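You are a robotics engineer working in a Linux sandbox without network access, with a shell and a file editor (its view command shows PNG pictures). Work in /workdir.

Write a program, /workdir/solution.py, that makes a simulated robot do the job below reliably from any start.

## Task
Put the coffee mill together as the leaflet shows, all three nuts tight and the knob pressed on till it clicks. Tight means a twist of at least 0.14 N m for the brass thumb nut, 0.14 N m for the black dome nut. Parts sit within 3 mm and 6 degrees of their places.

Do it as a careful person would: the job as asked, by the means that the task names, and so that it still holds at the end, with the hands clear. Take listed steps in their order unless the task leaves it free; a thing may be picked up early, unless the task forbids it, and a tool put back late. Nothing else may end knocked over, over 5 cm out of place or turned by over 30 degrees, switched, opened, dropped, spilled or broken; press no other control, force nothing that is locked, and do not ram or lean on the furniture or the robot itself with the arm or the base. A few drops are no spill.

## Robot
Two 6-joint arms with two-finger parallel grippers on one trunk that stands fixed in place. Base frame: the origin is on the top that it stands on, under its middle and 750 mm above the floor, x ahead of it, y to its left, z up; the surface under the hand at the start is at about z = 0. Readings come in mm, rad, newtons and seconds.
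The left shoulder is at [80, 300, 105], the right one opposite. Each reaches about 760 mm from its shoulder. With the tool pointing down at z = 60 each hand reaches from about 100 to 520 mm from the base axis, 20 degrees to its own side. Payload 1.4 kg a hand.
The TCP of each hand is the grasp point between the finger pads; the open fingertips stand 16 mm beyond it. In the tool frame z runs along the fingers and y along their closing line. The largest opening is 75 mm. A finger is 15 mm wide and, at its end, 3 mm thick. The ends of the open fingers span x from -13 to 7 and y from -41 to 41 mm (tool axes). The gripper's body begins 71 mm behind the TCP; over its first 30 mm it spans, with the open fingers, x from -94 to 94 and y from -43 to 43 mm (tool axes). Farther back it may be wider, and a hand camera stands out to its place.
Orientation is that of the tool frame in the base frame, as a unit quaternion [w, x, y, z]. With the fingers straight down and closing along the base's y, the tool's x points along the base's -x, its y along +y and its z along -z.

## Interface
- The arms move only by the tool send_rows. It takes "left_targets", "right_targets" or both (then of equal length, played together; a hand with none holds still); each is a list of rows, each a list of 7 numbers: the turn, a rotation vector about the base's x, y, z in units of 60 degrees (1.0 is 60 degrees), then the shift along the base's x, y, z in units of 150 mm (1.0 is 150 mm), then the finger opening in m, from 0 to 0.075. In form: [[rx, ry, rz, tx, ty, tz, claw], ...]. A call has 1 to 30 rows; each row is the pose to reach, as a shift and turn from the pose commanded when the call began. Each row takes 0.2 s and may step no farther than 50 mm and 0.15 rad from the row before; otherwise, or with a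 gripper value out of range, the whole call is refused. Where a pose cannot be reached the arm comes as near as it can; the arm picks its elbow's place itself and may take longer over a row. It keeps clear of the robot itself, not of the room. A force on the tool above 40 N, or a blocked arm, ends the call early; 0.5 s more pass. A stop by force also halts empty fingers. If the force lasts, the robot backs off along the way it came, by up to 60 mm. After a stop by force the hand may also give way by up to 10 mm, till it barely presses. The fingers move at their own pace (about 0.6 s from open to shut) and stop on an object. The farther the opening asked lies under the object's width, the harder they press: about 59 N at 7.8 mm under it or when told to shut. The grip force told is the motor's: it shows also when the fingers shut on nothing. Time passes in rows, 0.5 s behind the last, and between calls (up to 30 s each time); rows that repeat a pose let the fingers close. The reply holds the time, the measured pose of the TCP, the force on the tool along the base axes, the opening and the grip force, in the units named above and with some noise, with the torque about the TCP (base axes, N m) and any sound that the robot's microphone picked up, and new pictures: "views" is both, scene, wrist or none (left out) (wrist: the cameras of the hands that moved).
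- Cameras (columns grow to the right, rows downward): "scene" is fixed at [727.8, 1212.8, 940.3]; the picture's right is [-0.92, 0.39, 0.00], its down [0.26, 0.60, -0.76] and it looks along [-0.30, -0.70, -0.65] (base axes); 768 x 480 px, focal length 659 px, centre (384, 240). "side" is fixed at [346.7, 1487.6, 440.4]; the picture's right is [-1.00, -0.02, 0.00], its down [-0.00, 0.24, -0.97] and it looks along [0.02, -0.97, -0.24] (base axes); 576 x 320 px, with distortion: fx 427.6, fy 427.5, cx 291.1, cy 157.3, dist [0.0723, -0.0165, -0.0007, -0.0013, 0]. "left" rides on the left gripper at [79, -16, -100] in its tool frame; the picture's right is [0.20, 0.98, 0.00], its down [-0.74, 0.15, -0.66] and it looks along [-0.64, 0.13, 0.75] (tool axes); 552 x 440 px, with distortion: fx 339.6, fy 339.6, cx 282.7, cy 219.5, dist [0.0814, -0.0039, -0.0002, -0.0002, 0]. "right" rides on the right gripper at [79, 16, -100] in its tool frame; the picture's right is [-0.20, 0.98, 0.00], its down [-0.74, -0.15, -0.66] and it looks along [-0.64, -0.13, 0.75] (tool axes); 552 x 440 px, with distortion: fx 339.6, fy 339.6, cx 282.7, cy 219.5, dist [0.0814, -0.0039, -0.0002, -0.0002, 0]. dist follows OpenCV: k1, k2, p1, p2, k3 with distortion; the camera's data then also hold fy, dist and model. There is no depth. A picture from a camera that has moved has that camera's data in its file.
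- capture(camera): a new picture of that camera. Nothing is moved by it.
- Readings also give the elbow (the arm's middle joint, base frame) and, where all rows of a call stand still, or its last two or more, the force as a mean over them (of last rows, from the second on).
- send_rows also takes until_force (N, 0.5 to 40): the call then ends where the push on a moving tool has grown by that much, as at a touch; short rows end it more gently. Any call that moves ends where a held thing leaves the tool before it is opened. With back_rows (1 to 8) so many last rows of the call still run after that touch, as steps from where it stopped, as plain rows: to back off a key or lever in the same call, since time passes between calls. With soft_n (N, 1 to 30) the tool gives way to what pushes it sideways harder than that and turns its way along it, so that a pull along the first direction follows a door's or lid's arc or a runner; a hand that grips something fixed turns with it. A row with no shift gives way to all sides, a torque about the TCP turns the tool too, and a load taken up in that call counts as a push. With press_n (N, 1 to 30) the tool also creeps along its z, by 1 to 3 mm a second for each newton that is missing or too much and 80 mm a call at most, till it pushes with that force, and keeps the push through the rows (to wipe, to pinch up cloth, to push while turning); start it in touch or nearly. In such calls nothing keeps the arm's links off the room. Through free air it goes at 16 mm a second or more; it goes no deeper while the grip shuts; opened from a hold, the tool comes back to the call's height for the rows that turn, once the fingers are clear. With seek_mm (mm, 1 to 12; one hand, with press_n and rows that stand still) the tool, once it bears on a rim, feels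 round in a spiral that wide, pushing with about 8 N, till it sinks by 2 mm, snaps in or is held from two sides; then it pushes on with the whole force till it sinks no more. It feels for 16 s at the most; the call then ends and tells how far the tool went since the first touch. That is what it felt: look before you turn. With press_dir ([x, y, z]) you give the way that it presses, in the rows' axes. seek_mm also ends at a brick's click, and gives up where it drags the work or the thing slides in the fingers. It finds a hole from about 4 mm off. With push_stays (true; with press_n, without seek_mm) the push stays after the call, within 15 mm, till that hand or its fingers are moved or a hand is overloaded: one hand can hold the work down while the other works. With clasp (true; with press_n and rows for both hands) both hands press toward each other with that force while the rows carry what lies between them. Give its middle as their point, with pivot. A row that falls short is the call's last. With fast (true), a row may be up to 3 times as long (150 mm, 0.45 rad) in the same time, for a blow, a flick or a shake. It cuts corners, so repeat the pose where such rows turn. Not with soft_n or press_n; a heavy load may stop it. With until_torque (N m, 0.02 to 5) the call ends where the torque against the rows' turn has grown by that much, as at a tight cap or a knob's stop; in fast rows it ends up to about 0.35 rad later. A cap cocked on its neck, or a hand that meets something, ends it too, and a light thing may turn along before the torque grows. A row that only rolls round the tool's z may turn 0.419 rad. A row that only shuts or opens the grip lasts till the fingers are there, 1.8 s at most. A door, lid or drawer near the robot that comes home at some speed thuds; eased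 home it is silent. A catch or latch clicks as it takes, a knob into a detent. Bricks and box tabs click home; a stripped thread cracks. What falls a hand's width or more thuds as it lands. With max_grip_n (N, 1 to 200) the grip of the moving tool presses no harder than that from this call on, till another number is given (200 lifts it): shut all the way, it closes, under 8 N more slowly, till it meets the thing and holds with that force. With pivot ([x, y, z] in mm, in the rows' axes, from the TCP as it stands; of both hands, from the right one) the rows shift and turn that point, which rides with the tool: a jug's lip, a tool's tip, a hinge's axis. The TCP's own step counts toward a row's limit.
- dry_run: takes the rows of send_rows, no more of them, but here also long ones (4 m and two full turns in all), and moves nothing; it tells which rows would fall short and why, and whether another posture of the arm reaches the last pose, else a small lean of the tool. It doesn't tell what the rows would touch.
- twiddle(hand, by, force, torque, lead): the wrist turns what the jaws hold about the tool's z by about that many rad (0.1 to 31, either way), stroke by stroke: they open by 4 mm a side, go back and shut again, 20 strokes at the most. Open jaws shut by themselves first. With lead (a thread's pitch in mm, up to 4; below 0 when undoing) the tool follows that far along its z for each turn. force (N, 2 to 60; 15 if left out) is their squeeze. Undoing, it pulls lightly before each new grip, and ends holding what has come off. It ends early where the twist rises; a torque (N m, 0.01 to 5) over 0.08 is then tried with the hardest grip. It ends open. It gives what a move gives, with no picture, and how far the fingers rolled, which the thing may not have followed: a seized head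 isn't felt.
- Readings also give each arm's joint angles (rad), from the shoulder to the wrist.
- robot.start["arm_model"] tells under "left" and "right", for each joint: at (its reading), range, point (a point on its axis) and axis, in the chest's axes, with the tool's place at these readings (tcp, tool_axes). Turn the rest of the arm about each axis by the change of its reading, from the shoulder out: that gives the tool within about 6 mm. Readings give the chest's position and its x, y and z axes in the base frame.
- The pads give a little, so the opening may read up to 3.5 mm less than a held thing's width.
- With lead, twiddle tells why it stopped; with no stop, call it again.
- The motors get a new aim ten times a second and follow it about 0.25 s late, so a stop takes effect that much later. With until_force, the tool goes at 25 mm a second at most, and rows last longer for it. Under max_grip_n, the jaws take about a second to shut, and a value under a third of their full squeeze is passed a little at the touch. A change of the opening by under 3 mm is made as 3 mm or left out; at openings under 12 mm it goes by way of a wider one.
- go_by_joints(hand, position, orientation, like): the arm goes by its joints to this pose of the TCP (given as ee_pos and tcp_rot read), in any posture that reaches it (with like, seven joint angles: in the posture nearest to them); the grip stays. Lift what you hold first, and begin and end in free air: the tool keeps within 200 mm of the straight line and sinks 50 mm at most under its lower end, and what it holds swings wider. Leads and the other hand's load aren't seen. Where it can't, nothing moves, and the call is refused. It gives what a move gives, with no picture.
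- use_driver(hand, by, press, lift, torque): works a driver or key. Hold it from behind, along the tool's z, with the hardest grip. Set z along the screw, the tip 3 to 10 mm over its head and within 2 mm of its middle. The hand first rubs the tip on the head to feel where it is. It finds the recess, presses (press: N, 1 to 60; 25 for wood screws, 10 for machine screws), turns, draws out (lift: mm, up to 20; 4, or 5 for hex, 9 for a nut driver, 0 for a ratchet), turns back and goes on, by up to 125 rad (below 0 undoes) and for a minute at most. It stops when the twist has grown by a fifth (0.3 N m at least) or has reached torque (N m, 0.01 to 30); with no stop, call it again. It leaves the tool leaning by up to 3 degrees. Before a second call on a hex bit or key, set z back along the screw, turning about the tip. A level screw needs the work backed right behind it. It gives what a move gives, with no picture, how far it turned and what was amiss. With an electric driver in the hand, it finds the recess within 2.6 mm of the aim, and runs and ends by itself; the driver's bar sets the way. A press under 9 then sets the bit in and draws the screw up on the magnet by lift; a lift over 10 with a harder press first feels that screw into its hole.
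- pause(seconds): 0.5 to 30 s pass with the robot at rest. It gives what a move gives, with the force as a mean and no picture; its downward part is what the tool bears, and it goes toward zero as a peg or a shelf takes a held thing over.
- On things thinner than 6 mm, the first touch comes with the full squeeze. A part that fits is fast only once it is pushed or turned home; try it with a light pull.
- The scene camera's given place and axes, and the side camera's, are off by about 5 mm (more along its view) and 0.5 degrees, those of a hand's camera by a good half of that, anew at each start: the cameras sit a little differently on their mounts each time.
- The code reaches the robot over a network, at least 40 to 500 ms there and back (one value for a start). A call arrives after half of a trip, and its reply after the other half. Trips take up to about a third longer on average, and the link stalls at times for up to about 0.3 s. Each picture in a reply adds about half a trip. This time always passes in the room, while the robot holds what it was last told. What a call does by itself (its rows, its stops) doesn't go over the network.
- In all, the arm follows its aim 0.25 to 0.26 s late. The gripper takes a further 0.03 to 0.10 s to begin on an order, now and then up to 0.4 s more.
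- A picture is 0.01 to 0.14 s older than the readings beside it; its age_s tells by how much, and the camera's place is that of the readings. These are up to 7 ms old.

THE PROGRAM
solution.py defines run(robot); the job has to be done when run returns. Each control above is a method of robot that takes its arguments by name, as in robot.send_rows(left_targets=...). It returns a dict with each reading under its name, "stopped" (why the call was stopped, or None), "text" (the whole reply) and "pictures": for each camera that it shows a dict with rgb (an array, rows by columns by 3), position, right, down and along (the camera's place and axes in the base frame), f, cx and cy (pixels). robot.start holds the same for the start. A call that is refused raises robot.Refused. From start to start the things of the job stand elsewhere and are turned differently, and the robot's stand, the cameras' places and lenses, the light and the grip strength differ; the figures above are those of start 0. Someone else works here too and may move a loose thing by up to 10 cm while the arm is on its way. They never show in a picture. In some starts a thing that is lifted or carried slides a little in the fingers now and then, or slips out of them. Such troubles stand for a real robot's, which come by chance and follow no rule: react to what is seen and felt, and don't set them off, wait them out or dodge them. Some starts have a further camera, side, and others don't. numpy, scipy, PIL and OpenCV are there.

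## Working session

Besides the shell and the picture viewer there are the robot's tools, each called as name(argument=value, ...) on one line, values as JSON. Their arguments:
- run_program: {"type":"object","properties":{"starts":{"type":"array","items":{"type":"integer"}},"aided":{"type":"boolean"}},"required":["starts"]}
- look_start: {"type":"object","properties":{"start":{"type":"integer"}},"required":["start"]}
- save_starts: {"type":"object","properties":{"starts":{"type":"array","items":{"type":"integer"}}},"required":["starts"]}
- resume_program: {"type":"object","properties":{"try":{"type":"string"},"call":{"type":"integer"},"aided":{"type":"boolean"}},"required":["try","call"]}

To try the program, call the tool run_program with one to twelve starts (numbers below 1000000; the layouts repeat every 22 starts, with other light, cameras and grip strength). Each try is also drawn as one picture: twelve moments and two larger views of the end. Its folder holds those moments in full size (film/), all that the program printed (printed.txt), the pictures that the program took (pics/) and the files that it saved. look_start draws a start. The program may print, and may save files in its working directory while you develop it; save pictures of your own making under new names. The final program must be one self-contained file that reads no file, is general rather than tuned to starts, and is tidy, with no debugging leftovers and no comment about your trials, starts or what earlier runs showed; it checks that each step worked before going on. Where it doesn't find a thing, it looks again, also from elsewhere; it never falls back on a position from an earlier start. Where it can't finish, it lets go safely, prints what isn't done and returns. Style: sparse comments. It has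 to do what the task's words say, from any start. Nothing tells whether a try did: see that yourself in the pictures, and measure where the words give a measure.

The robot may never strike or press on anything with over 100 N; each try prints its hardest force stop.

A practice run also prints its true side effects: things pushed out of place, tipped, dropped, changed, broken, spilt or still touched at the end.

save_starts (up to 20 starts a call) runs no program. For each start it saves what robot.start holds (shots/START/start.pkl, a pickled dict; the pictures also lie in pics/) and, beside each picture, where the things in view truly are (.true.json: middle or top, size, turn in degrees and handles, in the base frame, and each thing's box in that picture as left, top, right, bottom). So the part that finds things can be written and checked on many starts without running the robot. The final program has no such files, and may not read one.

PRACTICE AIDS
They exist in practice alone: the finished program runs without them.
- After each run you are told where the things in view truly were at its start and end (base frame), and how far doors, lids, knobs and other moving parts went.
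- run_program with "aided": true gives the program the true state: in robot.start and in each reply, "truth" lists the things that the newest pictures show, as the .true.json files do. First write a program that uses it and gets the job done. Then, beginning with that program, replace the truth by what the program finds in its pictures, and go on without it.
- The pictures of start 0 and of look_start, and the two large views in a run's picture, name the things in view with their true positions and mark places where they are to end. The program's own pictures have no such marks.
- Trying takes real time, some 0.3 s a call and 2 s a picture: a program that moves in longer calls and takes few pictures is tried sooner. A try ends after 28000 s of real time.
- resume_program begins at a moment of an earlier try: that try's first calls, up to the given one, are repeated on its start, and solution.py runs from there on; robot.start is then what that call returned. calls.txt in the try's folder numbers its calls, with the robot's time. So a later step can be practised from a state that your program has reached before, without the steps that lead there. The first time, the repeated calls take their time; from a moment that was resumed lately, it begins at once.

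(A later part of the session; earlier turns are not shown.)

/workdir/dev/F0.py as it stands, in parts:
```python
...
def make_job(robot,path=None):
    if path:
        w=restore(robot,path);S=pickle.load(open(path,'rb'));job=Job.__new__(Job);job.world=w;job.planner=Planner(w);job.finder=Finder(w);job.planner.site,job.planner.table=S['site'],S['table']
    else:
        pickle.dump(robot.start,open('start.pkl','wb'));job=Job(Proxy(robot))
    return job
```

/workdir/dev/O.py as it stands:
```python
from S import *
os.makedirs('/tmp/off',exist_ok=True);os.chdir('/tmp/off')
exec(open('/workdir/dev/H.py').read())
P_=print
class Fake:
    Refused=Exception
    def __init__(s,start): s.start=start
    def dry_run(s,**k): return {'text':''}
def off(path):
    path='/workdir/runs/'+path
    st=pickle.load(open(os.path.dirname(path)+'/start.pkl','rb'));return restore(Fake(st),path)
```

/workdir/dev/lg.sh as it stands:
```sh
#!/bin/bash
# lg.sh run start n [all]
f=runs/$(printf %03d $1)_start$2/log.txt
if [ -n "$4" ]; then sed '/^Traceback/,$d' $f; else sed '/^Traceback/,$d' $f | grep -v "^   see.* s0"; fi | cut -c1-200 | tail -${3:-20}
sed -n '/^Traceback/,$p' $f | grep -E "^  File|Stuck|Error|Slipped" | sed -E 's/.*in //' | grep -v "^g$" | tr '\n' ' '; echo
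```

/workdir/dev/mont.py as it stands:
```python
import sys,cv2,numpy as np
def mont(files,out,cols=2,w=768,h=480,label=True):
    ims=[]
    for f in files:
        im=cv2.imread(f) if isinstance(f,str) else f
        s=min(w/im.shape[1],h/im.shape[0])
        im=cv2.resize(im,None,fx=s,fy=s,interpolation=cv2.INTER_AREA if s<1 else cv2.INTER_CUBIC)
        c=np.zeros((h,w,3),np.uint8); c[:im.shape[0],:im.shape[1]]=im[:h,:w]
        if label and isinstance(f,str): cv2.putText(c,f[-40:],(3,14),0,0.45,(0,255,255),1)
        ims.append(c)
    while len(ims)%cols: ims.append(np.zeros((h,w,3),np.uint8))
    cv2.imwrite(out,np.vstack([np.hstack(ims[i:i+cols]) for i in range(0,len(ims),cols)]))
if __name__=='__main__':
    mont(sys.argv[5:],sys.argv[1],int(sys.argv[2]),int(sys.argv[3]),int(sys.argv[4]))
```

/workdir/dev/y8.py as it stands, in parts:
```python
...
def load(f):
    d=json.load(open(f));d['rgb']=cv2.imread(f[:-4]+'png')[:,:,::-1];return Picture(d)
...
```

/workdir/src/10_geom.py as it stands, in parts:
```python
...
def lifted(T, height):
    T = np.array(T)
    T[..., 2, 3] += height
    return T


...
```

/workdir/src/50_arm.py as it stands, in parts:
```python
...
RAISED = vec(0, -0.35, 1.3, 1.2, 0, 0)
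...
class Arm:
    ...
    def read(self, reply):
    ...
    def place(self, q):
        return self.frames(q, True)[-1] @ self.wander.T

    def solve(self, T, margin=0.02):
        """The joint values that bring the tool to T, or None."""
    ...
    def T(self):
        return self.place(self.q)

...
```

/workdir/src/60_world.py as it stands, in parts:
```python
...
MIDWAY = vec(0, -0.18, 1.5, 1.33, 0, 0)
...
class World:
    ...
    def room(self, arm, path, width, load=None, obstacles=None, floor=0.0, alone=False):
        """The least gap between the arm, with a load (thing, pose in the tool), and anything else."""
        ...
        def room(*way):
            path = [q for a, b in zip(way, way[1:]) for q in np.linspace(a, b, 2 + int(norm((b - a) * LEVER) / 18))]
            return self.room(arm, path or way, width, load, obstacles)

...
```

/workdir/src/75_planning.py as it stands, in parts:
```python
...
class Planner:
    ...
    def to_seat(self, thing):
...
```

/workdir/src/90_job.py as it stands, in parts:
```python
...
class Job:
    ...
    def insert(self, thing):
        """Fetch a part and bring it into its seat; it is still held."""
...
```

```bash
cd /workdir && dev/lg.sh 25 7 400 | sed -n '/CK hopper/,$p' | grep -v "FAILED p0.[01]" | cut -c1-130 | awk '/stroke/{printf "%s ", $5; next} {print}' | head -90
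```

```text
== CK hopper call 176 t 276.1 real 363
  to_seat nut 1 left w22 lean12 q[0.61 0.38 1.79 0.82 0.06 0.07]
   truth nut 1 [343.0, 512.0, 52.0] -97.0 0 [45.0, 60.0] est-true [0.7 0.3 0.2] yaw -95.9 tilt 0.3
  take (True, 'nut 1', 20.8, 'call', 191, 't', 294.4, None)
  sink 8.0 [-0.7 -0.1  7.2 -0.  -0.   0.1] F[ 0.1 -0.1  0.6]
  sink 2.2 [-0.7  0.1  6.3  0.2  0.2  0.1] F[ 0.9 -0.9  5.7]
0.01 0.08 0.05 0.04 0.03 0.02 0.01 0.00 0.10 -0.04 -0.04 0.03 0.07 0.08 0.05 0.19 0.26 0.23   tighten (True, 'nut 1', 'left', np.float64(-0.9135454576426009))
   see#230 spindle FAILED p0.53
   truth nut 1 [251.0, 237.0, 89.0] -171.0 0 [81.0, 96.0] est-true [-0.2 -0.3 -1. ] yaw 165.4 tilt 0.4
  seated (True, 'nut 1', array([-0.23,  0.23,  0.23]), 'tilt 0.3', None)
== CK nut 1 call 230 t 443.1 real 673
  to_seat nut 2 left w22 lean12 q[ 0.79  0.37  1.8   0.83  0.04 -0.06]
   truth nut 2 [298.0, 559.0, 51.0] -167.0 0 [43.0, 59.0] est-true [-0.2  1.   0.1] yaw -167.9 tilt 0.6
  take (True, 'nut 2', 20.0, 'call', 245, 't', 462.2, None)
   see#247 spindle FAILED p0.59
   see#248 spindle FAILED p0.59
   see#250 spindle FAILED p0.46
  sink 8.0 [-1.1 -0.  12.1 -0.2  0.3  0. ] F[3.3 0.6 5.6]
   see#256 spindle FAILED p0.61
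  peck (12.5, True, array([ 0.3, -0.1,  8.7, -0.1, -0.2,  0.1]))
  sink 2.2 [ 0.6 -0.   6.3 -0.2  0.2  0. ] F[ 2.9 -0.3  4.1]
   see#262 spindle FAILED p0.52
   see#265 spindle FAILED p0.68
   see#267 nut 2 FAILED p1.00
-0.02    see#269 spindle FAILED p0.40
0.04 0.13 0.07 0.10 0.04 -0.01 0.02 0.11 0.11 0.02 0.04 0.32 0.31   tighten (True, 'nut 2', 'left', np.float64(-0.9902680687415704))
   see#298 spindle FAILED p0.73
   truth nut 2 [376.0, 310.0, 89.0] 136.0 0 [81.0, 96.0] est-true [-0.1  0.2 -1.1] yaw 165.3 tilt 0.6
  seated (True, 'nut 2', array([-0.04,  0.  ,  0.02]), 'tilt 0.5', None)
== CK nut 2 call 298 t 618.5 real 1041
  to_seat lid left w30 lean24 q[-1.22  0.42  1.73  0.63  0.05  0.09]
   truth lid [198.0, -92.0, 48.0] -35.0 1 [41.0, 56.0] est-true [ 0.4 -0.8 -0.1] yaw -35.0 tilt 0.5
  take (True, 'lid', 28.9, 'call', 313, 't', 637.5, None)
   see#315 spindle FAILED p0.29
   see#315 spindle FAILED p0.29
   see#317 spindle FAILED p0.28
  sink 40.5 [ 3.  -1.5 44.7 -0.6 -0.7  0.1] F[1.2 0.1 3.9]
   see#320 spindle FAILED p0.29
  peck (45, True, array([-1.4,  0.7, 38.3,  0.2,  0.5,  0.1]))
   see#325 spindle FAILED p0.29
  sink 27.9 [-0.1 -0.5 32.  -0.5 -0.6 -0. ] F[ 2.5 -0.3  3.5]
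   see#328 spindle FAILED p0.28
  peck (32.4, False, array([-0.4,  0.7, 32.1, -0.3, -0.5, -0. ]))
   see#337 spindle FAILED p0.26
  sink 27.9 [-0.2 -0.3 32.  -0.4 -0.7 -0.1] F[ 1.1 -0.6  3.5]
   see#339 spindle FAILED p0.27
  peck (32.4, False, array([ 1.2,  0.9, 32.2, -0.4, -0.6, -0. ]))
   see#348 spindle FAILED p0.25
  sink 27.9 [ 0.4  0.3 32.2 -0.6 -0.7  1. ] F[1.  0.6 3.1]
   see#350 spindle FAILED p0.29
  peck (32.4, False, array([ 0.6, -0. , 32.5, -0.5, -0.6,  1. ]))
   see#359 spindle FAILED p0.27
  sink 27.9 [ 0.3 -0.7 32.4 -0.8 -0.9 -1.2] F[3.4 0.9 5.5]
   see#361 spindle FAILED p0.27
  peck (32.4, False, array([-1.4,  0.2, 32.1, -0.2, -0.5, -0.8]))
   see#370 spindle FAILED p0.26
  sink 27.9 [ 0.7 -0.8 32.2 -0.7 -0.8 -0.2] F[1.6 0.5 4. ]
   see#372 spindle FAILED p0.28
  peck (32.4, True, array([-2. ,  2.1, 26.8,  0.1,  0.4, -0. ]))
  sink 19.5 [-1.9  1.3 20.1  0.1  0.3 -0.1] F[ 1.4 -0.1  0.4]
  sink -4.0 [-0.2  0.6  1.3 -0.6 -0.8  0.1] F[0.6 0.2 3.6]
   see#382 spindle FAILED p0.40
   see#383 spindle FAILED p0.41
   truth lid [316.0, 273.0, 129.0] 25.0 0 [122.0, 136.0] est-true [-0.9 -0.1  0.2] yaw 25.3 tilt 0.2
  seated (True, 'lid', array([-0.08, -0.06,  0.02]), 'tilt 0.9', None)
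== CK lid call 383 t 739.9 real 1339
  to_seat wheel left w39 lean18 q[-1.15  0.05  2.2   0.62  0.01 -0.05]
   truth wheel [169.0, 33.0, 47.0] 66.0 1 [42.0, 53.0] est-true [-1.3 -0.7  0.3] yaw 66.1 tilt 1.2
  take (True, 'wheel', 37.8, 'call', 397, 't', 758.6, None)
   see#399 spindle FAILED p0.26
   see#399 spindle FAILED p0.26
  sink 26.5 [-0.9  0.1 25.9  0.3 -0.3  0. ] F[ 1.4  0.4 -0.2]
  sink 13.9 [-0.1  0.2 12.9  0.1 -0.2 -0.1] F[ 1.4 -0.3  0.5]
  sink 5.5 [ 0.   0.7  4.1  0.  -0.2 -0.2] F[1.3 0.7 0.5]
  sink -4.0 [-0.4  0.3  0.4 -0.2  0.1 -0.1] F[ 0.1 -0.2  4.4]
   see#410 spindle FAILED p0.37
   see#411 spindle FAILED p0.37
   truth wheel [316.0, 273.0, 141.0] 130.0 0 [136.0, 146.0] est-true [-0.6 -0.4  0. ] yaw 130.3 tilt 1.4
  seated (True, 'wheel', array([ 0.01, -0.19, -0.02]), 'tilt 0.5', None)
== CK wheel call 411 t 776.4 real 1393
  to_seat crank left w23 lean18 q[-0.69  0.69  1.31  1.02  0.29  0.99]
   truth crank [369.0, 10.0, 51.0] -161.0 1 [38.0, 63.0] est-true [ 0.1 -1.1 -0.8] yaw -161.7 tilt 3.7
  take (True, 'crank', 22.7, 'call', 426, 't', 794.2, None)
  sink 16.5 [-0.1  0.5 14.8  0.  -0.4  0.2] F[1.8 0.9 1.2]
  sink 3.9 [-0.   0.8  9.6 -0.2  0.4 -0. ] F[0.6 1.4 2.2]
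  peck (8.4, False, array([ 0.4,  0.2,  9.1, -0.5,  1.2,  0.2]))
  sink 3.9 [-0.4  0.2  9.1 -0.1  0.7  0.2] F[-0.2  0.   5. ]
  peck (8.4, False, array([ 0.6,  0.5,  8.9, -0.5,  0.8,  0.1]))
  sink 3.9 [-0.7 -0.7  9.  -0.1  0.6 24.6] F[-0.5  0.3  3.3]
  peck (8.4, False, array([-0. ,  0.8,  8.6, -0.3,  0.8, 25. ]))
```

```bash
cd /workdir && R=runs/025_start16; python dev/mont.py /tmp/m.png 2 640 510 $R/o/0249.jpg $R/o/0252.jpg $R/o/0287.jpg $R/o/0165.jpg
```

```text
(no output)
```

View /tmp/m.png

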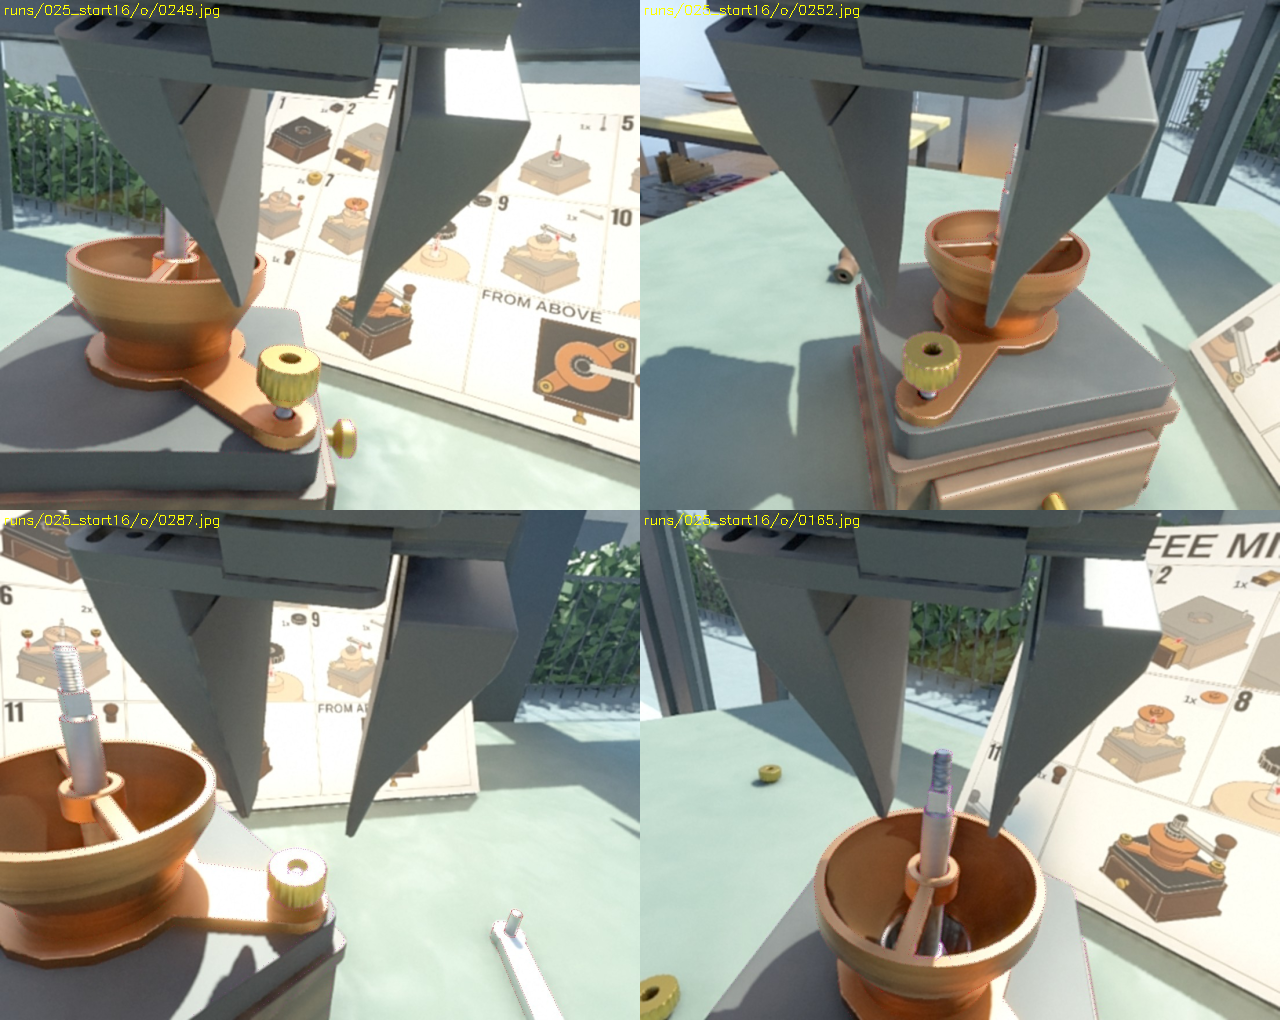

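```bash
cd /workdir && dev/lg.sh 25 7 400 all| sed -n '/CK wheel/,$p' | grep -E "sink|peck|spindle|crank s" | cut -c1-110 | tail -32; grep "truth spindle" runs/025_start7/log.txt | cut -c1-130; ls runs/025_start7/o | tail -12 | tr '\n' ' '
```

```text
   see#436 spindle FAILED p0.09
  sink 3.9 [-0.   0.8  9.6 -0.2  0.4 -0. ] F[0.6 1.4 2.2]
   see#440 crank s0.79 p0.44 inn [ 0.4 -0.1  0.2 -0.2 -0.1  0.1] 
   see#440 spindle FAILED p0.10
  peck (8.4, False, array([ 0.4,  0.2,  9.1, -0.5,  1.2,  0.2]))
   see#449 crank s0.78 p0.44 inn [ 0.4 -0.   0.4 -0.   0.1  0.1] 
   see#449 spindle FAILED p0.10
  sink 3.9 [-0.4  0.2  9.1 -0.1  0.7  0.2] F[-0.2  0.   5. ]
   see#451 crank s0.79 p0.44 inn [ 0.5 -0.   0.4 -0.1  0.2  0. ] 
   see#451 spindle FAILED p0.10
  peck (8.4, False, array([ 0.6,  0.5,  8.9, -0.5,  0.8,  0.1]))
   see#460 crank s0.79 p0.44 inn [ 0.2 -0.   0.3 -0.1  0.2  0.1] 
   see#460 spindle FAILED p0.10
  sink 3.9 [-0.7 -0.7  9.  -0.1  0.6 24.6] F[-0.5  0.3  3.3]
   see#462 crank s0.73 p0.44 inn [ 0.9  0.2  0.9  0.3  1.  -0.2] 
   see#462 spindle FAILED p0.10
  peck (8.4, False, array([-0. ,  0.8,  8.6, -0.3,  0.8, 25. ]))
   see#471 crank s0.72 p0.43 inn [-0.2  0.5  0.3  3.5  3.6 -0.8] MOVED
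   see#471 spindle FAILED p0.10
  sink 3.9 [ -1.2  -0.7   8.4  -0.4   0.4 -24.9] F[ 0.4 -0.9  4.5]
   see#473 crank s0.73 p0.43 inn [ 0.6 -0.6  0.4 -3.6 -2.2  0.8] MOVED
   see#473 spindle FAILED p0.13
  peck (8.4, False, array([ -0.5,   0.6,   9.3,  -0.5,   0.3, -25. ]))
   see#482 crank s0.72 p0.43 inn [ 0.3  0.1  0.5 -0.4  0.5 -0.2] 
   see#482 spindle FAILED p0.10
  sink 3.9 [-0.4 -0.6  9.2 -0.1  0.8 44.7] F[ 0.3 -0.3  4.7]
   see#484 crank s0.80 p0.44 inn [ 1.2  0.4  1.   0.2  0.3 -0.2] 
   see#484 spindle FAILED p0.10
  peck (8.4, False, array([ 0.5, -1.2,  8.8, -0.1,  0.4, 45. ]))
   see#493 crank s0.78 p0.44 inn [ 0.8  0.2  0.8  0.1  0.3 -0.1] 
   see#493 spindle FAILED p0.09
  sink 29.0 [-0.6 -1.1 28.2 -0.1 -0.1 45. ] F[-1.1 -0.2 -2.4]
   truth spindle [129.0, 156.0, 107.0] -103.0 0 [50.0, 164.0] est-true [ 0.4 -0.1 -0.3] yaw -100.7 tilt 0.4
   truth spindle [313.0, 274.0, 111.0] -17.0 0 [54.0, 167.0] est-true [ 0.3 -0.1 -0.6] yaw -11.8 tilt 0.2
0430.jpg 0436.jpg 0440.jpg 0449.jpg 0451.jpg 0460.jpg 0462.jpg 0471.jpg 0473.jpg 0482.jpg 0484.jpg 0493.jpg 
```

```bash
cd /workdir && R=runs/025_start7; python - <<'E'
import cv2,sys
sys.path.insert(0,'dev')
from mont import mont
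R='runs/025_start7/o/'
ims=[cv2.imread(R+n+'.jpg') for n in ('0411','0430','0440','0484')]
mont([i[250:780,250:950] for i in ims],'/tmp/m.png',2,700,530)
E
grep -n "spindle s\|crank s" runs/025_start7/log.txt | sed -n '1,60p' | cut -c1-90 | grep spindle | tail -22
```

```text
81:   see#109 spindle s0.58 p0.90 inn [ 0.6  1.8 -0.6  0.4  0.2 -0.1] 
85:   see#111 spindle s0.62 p1.00 inn [ 0.4  0.1 -0.3  0.1  0.3  2.9] 
86:   see#113 spindle s0.63 p1.00 inn [ 0.1 -0.5 -0.5 -0.2  0.7 -0.8] 
91:   see#120 spindle s0.61 p0.75 inn [ 0.8 -0.2 -0.6 -0.4  1.2  0.6] 
95:   see#122 spindle s0.57 p0.67 inn [ 0.1 -0.1 -0.4 -0.1  0.5 -1. ] 
103:   see#131 spindle s0.61 p0.88 inn [ 0.3  0.2 -0.4 -0.2 -0.   3.1] 
107:   see#132 spindle s0.62 p0.88 inn [ 0.1 -0.  -0.2 -0.  -0.   3.2] 
193:   see#210 spindle s0.58 p0.46 inn [ 0.3 -0.5 -0.3  0.7  1.8 -5.2] MOVED
266:   see#267 spindle s0.58 p0.57 inn [ 0.4 -0.3  2.3 -0.4  1.5 -2.9] MOVED
```

View /tmp/m.png

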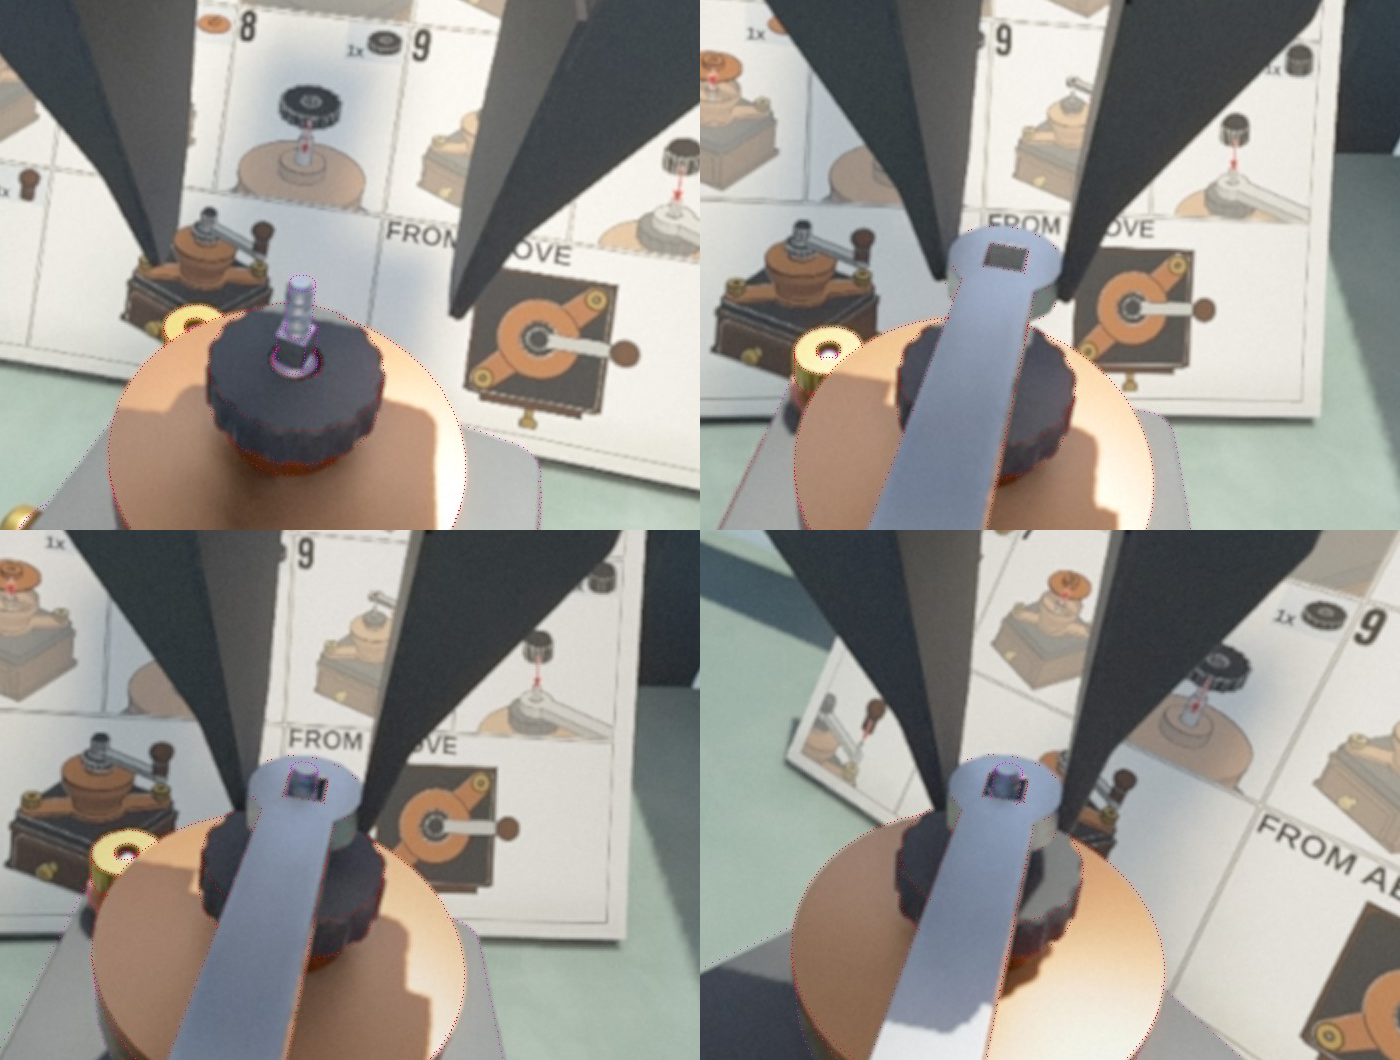

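```bash
cd /workdir && ls runs/025_start7/pics | grep -v json | tail -40 | tr '\n' ' '; python - <<'E'
import cv2,sys
sys.path.insert(0,'dev')
from mont import mont
R='runs/025_start7/o/'
ims=[cv2.imread(R+n+'.jpg') for n in ('0383','0411','0440','0451','0460','0493')]
mont([i[470:670,460:660] for i in ims],'/tmp/m.png',3,450,450)
E
```

```text
360_left.png 362_left.png 365_left.png 370_left.png 373_left.png 383_left.png 385_left.png 394_left.png 396_left.png 405_left.png 408_left.png 417_left.png 419_left.png 429_left.png 430_left.png 436_left.png 438_left.png 440_left.png 445_left.png 447_left.png 451_left.png 458_left.png 459_left.png 464_left.png 466_left.png 468_left.png 475_left.png 477_left.png 479_left.png 485_left.png 489_left.png 498_left.png 500_left.png 510_left.png 512_left.png 521_left.png 523_left.png 533_left.png 535_left.png 544_left.png 
```

View /tmp/m.png

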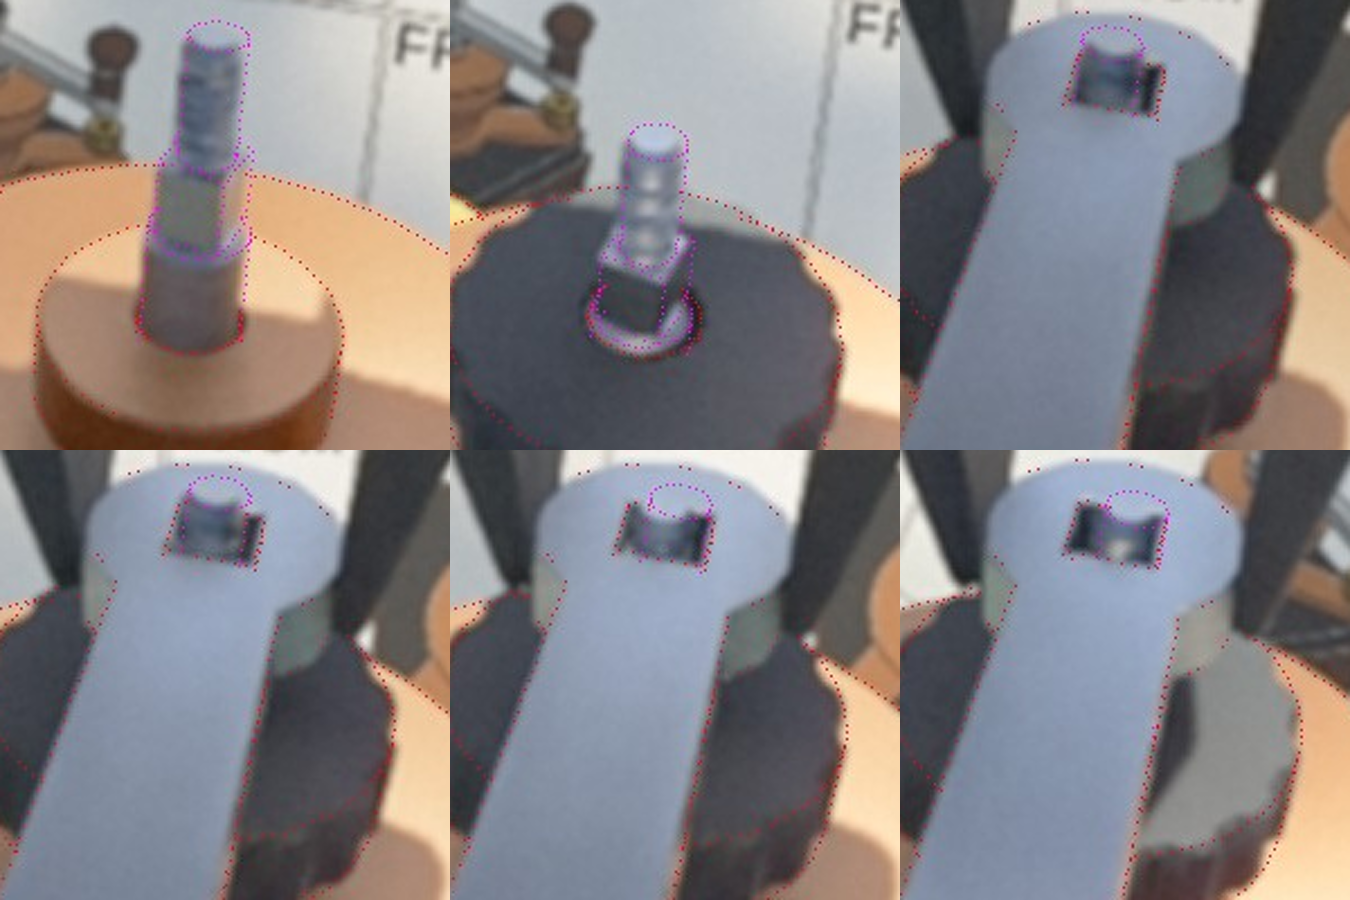

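```bash
cd /workdir && cat dev/S.py | head -20; cat dev/p1.py | head -24; python - <<'E'
import pickle,numpy as np
np.set_printoptions(precision=2,suppress=True)
E
grep -E "to_seat ring" runs/025_start10/log.txt | cut -c1-100 | head -4; sed -n '100,112p' runs/025_start10/calls.txt | tr '\n' ';'; ls runs/025_start10/o | sed -n '14,26p' | tr '\n' ' '
```

```text
import glob as _g,pickle,time,sys,os
for _f in sorted(_g.glob('/workdir/src/*.py')): exec(compile(open(_f).read(),_f,'exec'))
np.set_printoptions(precision=2,suppress=True,linewidth=200)
from mont import mont
def draw(pic,items,zoom=2,crop=None,gamma=.7,flip=True,label=None):
    im=(255*(pic.rgb[:,:,::-1]/255.)**gamma).astype('uint8');pts=[]
    for solid,T,*scr in items:
        o=Outline(pic,solid,T,scr[0] if scr else (),most=2000);pts.append(o.place(T)[0])
    P=np.vstack(pts) if pts else np.zeros((0,2))
    if crop is None: crop=(0,0,*pic.size)
    elif isinstance(crop,int):
        if not len(P): return np.zeros((50,50,3),'uint8')
        lo=np.maximum(P.min(0)-crop,0).astype(int);hi=(P.max(0)+crop).astype(int);crop=(*lo,*hi)
    im=im[crop[1]:crop[3],crop[0]:crop[2]]
    if zoom>20: zoom=zoom/max(im.shape[:2])
    im=cv2.resize(im,None,fx=zoom,fy=zoom,interpolation=cv2.INTER_CUBIC)
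    for k,p in enumerate(pts):
        for u,v in (p-crop[:2]+.5)*zoom-.5: cv2.circle(im,(int(round(u)),int(round(v))),0,[(0,0,255),(0,255,0),(255,0,255),(0,255,255),(255,255,0)][k%5],-1)
    im=im[::-1,::-1].copy() if flip else im
    if label: cv2.putText(im,str(label),(3,14),0,.5,(0,255,255),1)
from O import *
def world(k):
    st=pickle.load(open('/workdir/shots/%d/start.pkl'%k,'rb'));w=World(Proxy(Fake(st)));seed(w,k)
    if not w['easel'].known: w['easel'].put(flat(561,344,-PI/2),ON_TABLE)
    for a in w.arms: a.q=a.aim=a.rest
    K=w['knob'];m=K.middle;R=rz(yaw_of(K.T) if 0 else np.random.default_rng(k).uniform(-3,3))@ry(80.4*DEG);T=pose(m-R@K.solid.middle,R);T[2,3]-=apply(T,K.solid.hull)[:,2].min();K.put(T,ON_TABLE)
    return w
def pol(w,T): d=T[:3,3]-w.left.base[:3,3];return '%d/%d/%d'%(math.hypot(*d[:2]),bearing(d)/DEG,yaw_of(T)/DEG)
if __name__=='__main__':
  for k in map(int,sys.argv[1:]):
    w=world(k);P=Planner(w);P.mark_table();t0=time.time();out=[]
    def shift(m): m.thing.put(m.goal,ON_TABLE);out.append('[%s %s>%s%s]'%(m.arm.name[0],m.thing.name,pol(w,m.goal),'L'*(tilt_of(m.goal)>.3)))
    try:
        was=pol(w,w['body'].T);mv=P.choose_site();out.append('site %s>%s t%.0f'%(was,pol(w,P.site) if mv else '',time.time()-t0))
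        for t,b,_ in list(P.in_the_way(P.site[None],np.array([mv]))):
            if b[0]:
                m=P.to_spot(t)
                if m: shift(m)
                else: out.append('NOCLEAR '+t.name)
        if mv:
            m=P.to_site(P.site)
            if not m: out.append('NOWAY')
            w['body'].put(P.site,ON_TABLE)
        w['body'].done=True
  to_seat ring left w42 lean12 q[-0.9   0.39  1.73  0.84  0.07  0.2 ]
  to_seat ring left w42 lean12 q[-0.9   0.38  1.73  0.84  0.07  0.2 ]
  to_seat ring left w42 lean12 q[-0.9   0.38  1.74  0.83  0.06  0.2 ]
  to_seat ring left w42 lean12 q[-0.9   0.38  1.74  0.83  0.06  0.2 ]
100 195.4 s send_rows;101 195.6 s capture;102 197.7 s send_rows;103 197.8 s capture;104 200.0 s send_rows;105 200.2 s capture;106 201.5 s send_rows;107 203.2 s send_rows;108 205.0 s send_rows;109 207.0 s send_rows;110 208.9 s dry_run;111 209.1 s dry_run;112 210.6 s send_rows;0050.jpg 0051.jpg 0054.jpg 0058.jpg 0060.jpg 0065.jpg 0076.jpg 0079.jpg 0085.jpg 0086.jpg 0089.jpg 0095.jpg 0096.jpg 
```

```bash
cd /workdir && cat dev/O.py; cat > /tmp/r.py <<'E'
import sys;sys.path.insert(0,'/workdir/dev')
from O import *
exec(open('/workdir/dev/F0.py').read())
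p='/workdir/runs/025_start0/'
job=make_job(Fake(pickle.load(open(p+'start.pkl','rb'))),p+'ck_drawer.pkl');w=job.world;a=w.left
m=job.planner.to_seat(w['ring']);print(w['ring'].middle,m.hold.opening)
q=a.solve(lifted(w['ring'].T@m.G,45),0);print(q,a.q,a.place(q)[:3,3])
for t in (0,.1,.2,.3,.4,.7,1):
    v=q+(MIDWAY+q*(1,0,0,0,0,1)-q)*t;print(t,w.room(a,[v],66),a.place(v)[:3,3])
print(w.room(a,[a.q],66),w.room(a,[RAISED+q*(1,0,0,0,0,1)],66), w.right.q)
E
cd /tmp && OMP_NUM_THREADS=1 python r.py
```

```text
from S import *
os.makedirs('/tmp/off',exist_ok=True);os.chdir('/tmp/off')
exec(open('/workdir/dev/H.py').read())
P_=print
class Fake:
    Refused=Exception
    def __init__(s,start): s.start=start
    def dry_run(s,**k): return {'text':''}
def off(path):
    path='/workdir/runs/'+path
    st=pickle.load(open(os.path.dirname(path)+'/start.pkl','rb'));return restore(Fake(st),path)
  to_seat ring left w42 lean18 q[-1.94 -0.45  2.54  0.8   0.17  0.78]
[ 15.   135.    10.85] 61.7
[-1.94 -0.49  2.37  0.99  0.17  0.78] [-0.61  0.4   1.52  1.07  0.12 -0.1 ] [ 13.14 139.43  74.1 ]
0 1.643011857536166 [ 13.14 139.43  74.1 ]
0.1 -5.647288953983562 [  5.18 128.23  92.49]
0.2 -11.984913276117396 [ -2.53 117.69 110.83]
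0.3 -17.364976388123054 [ -9.98 107.83 129.08]
0.4 -21.804227519178795 [-17.16  98.64 147.19]
0.7 -32.62954674952086 [-37.06  75.21 200.18]
1 -42.16002888346328 [-54.43  57.98 250.17]
4.255509853363037 -1.0585801447205512 [-0.51 -0.34  1.29  1.2   0.01  0.01]
```

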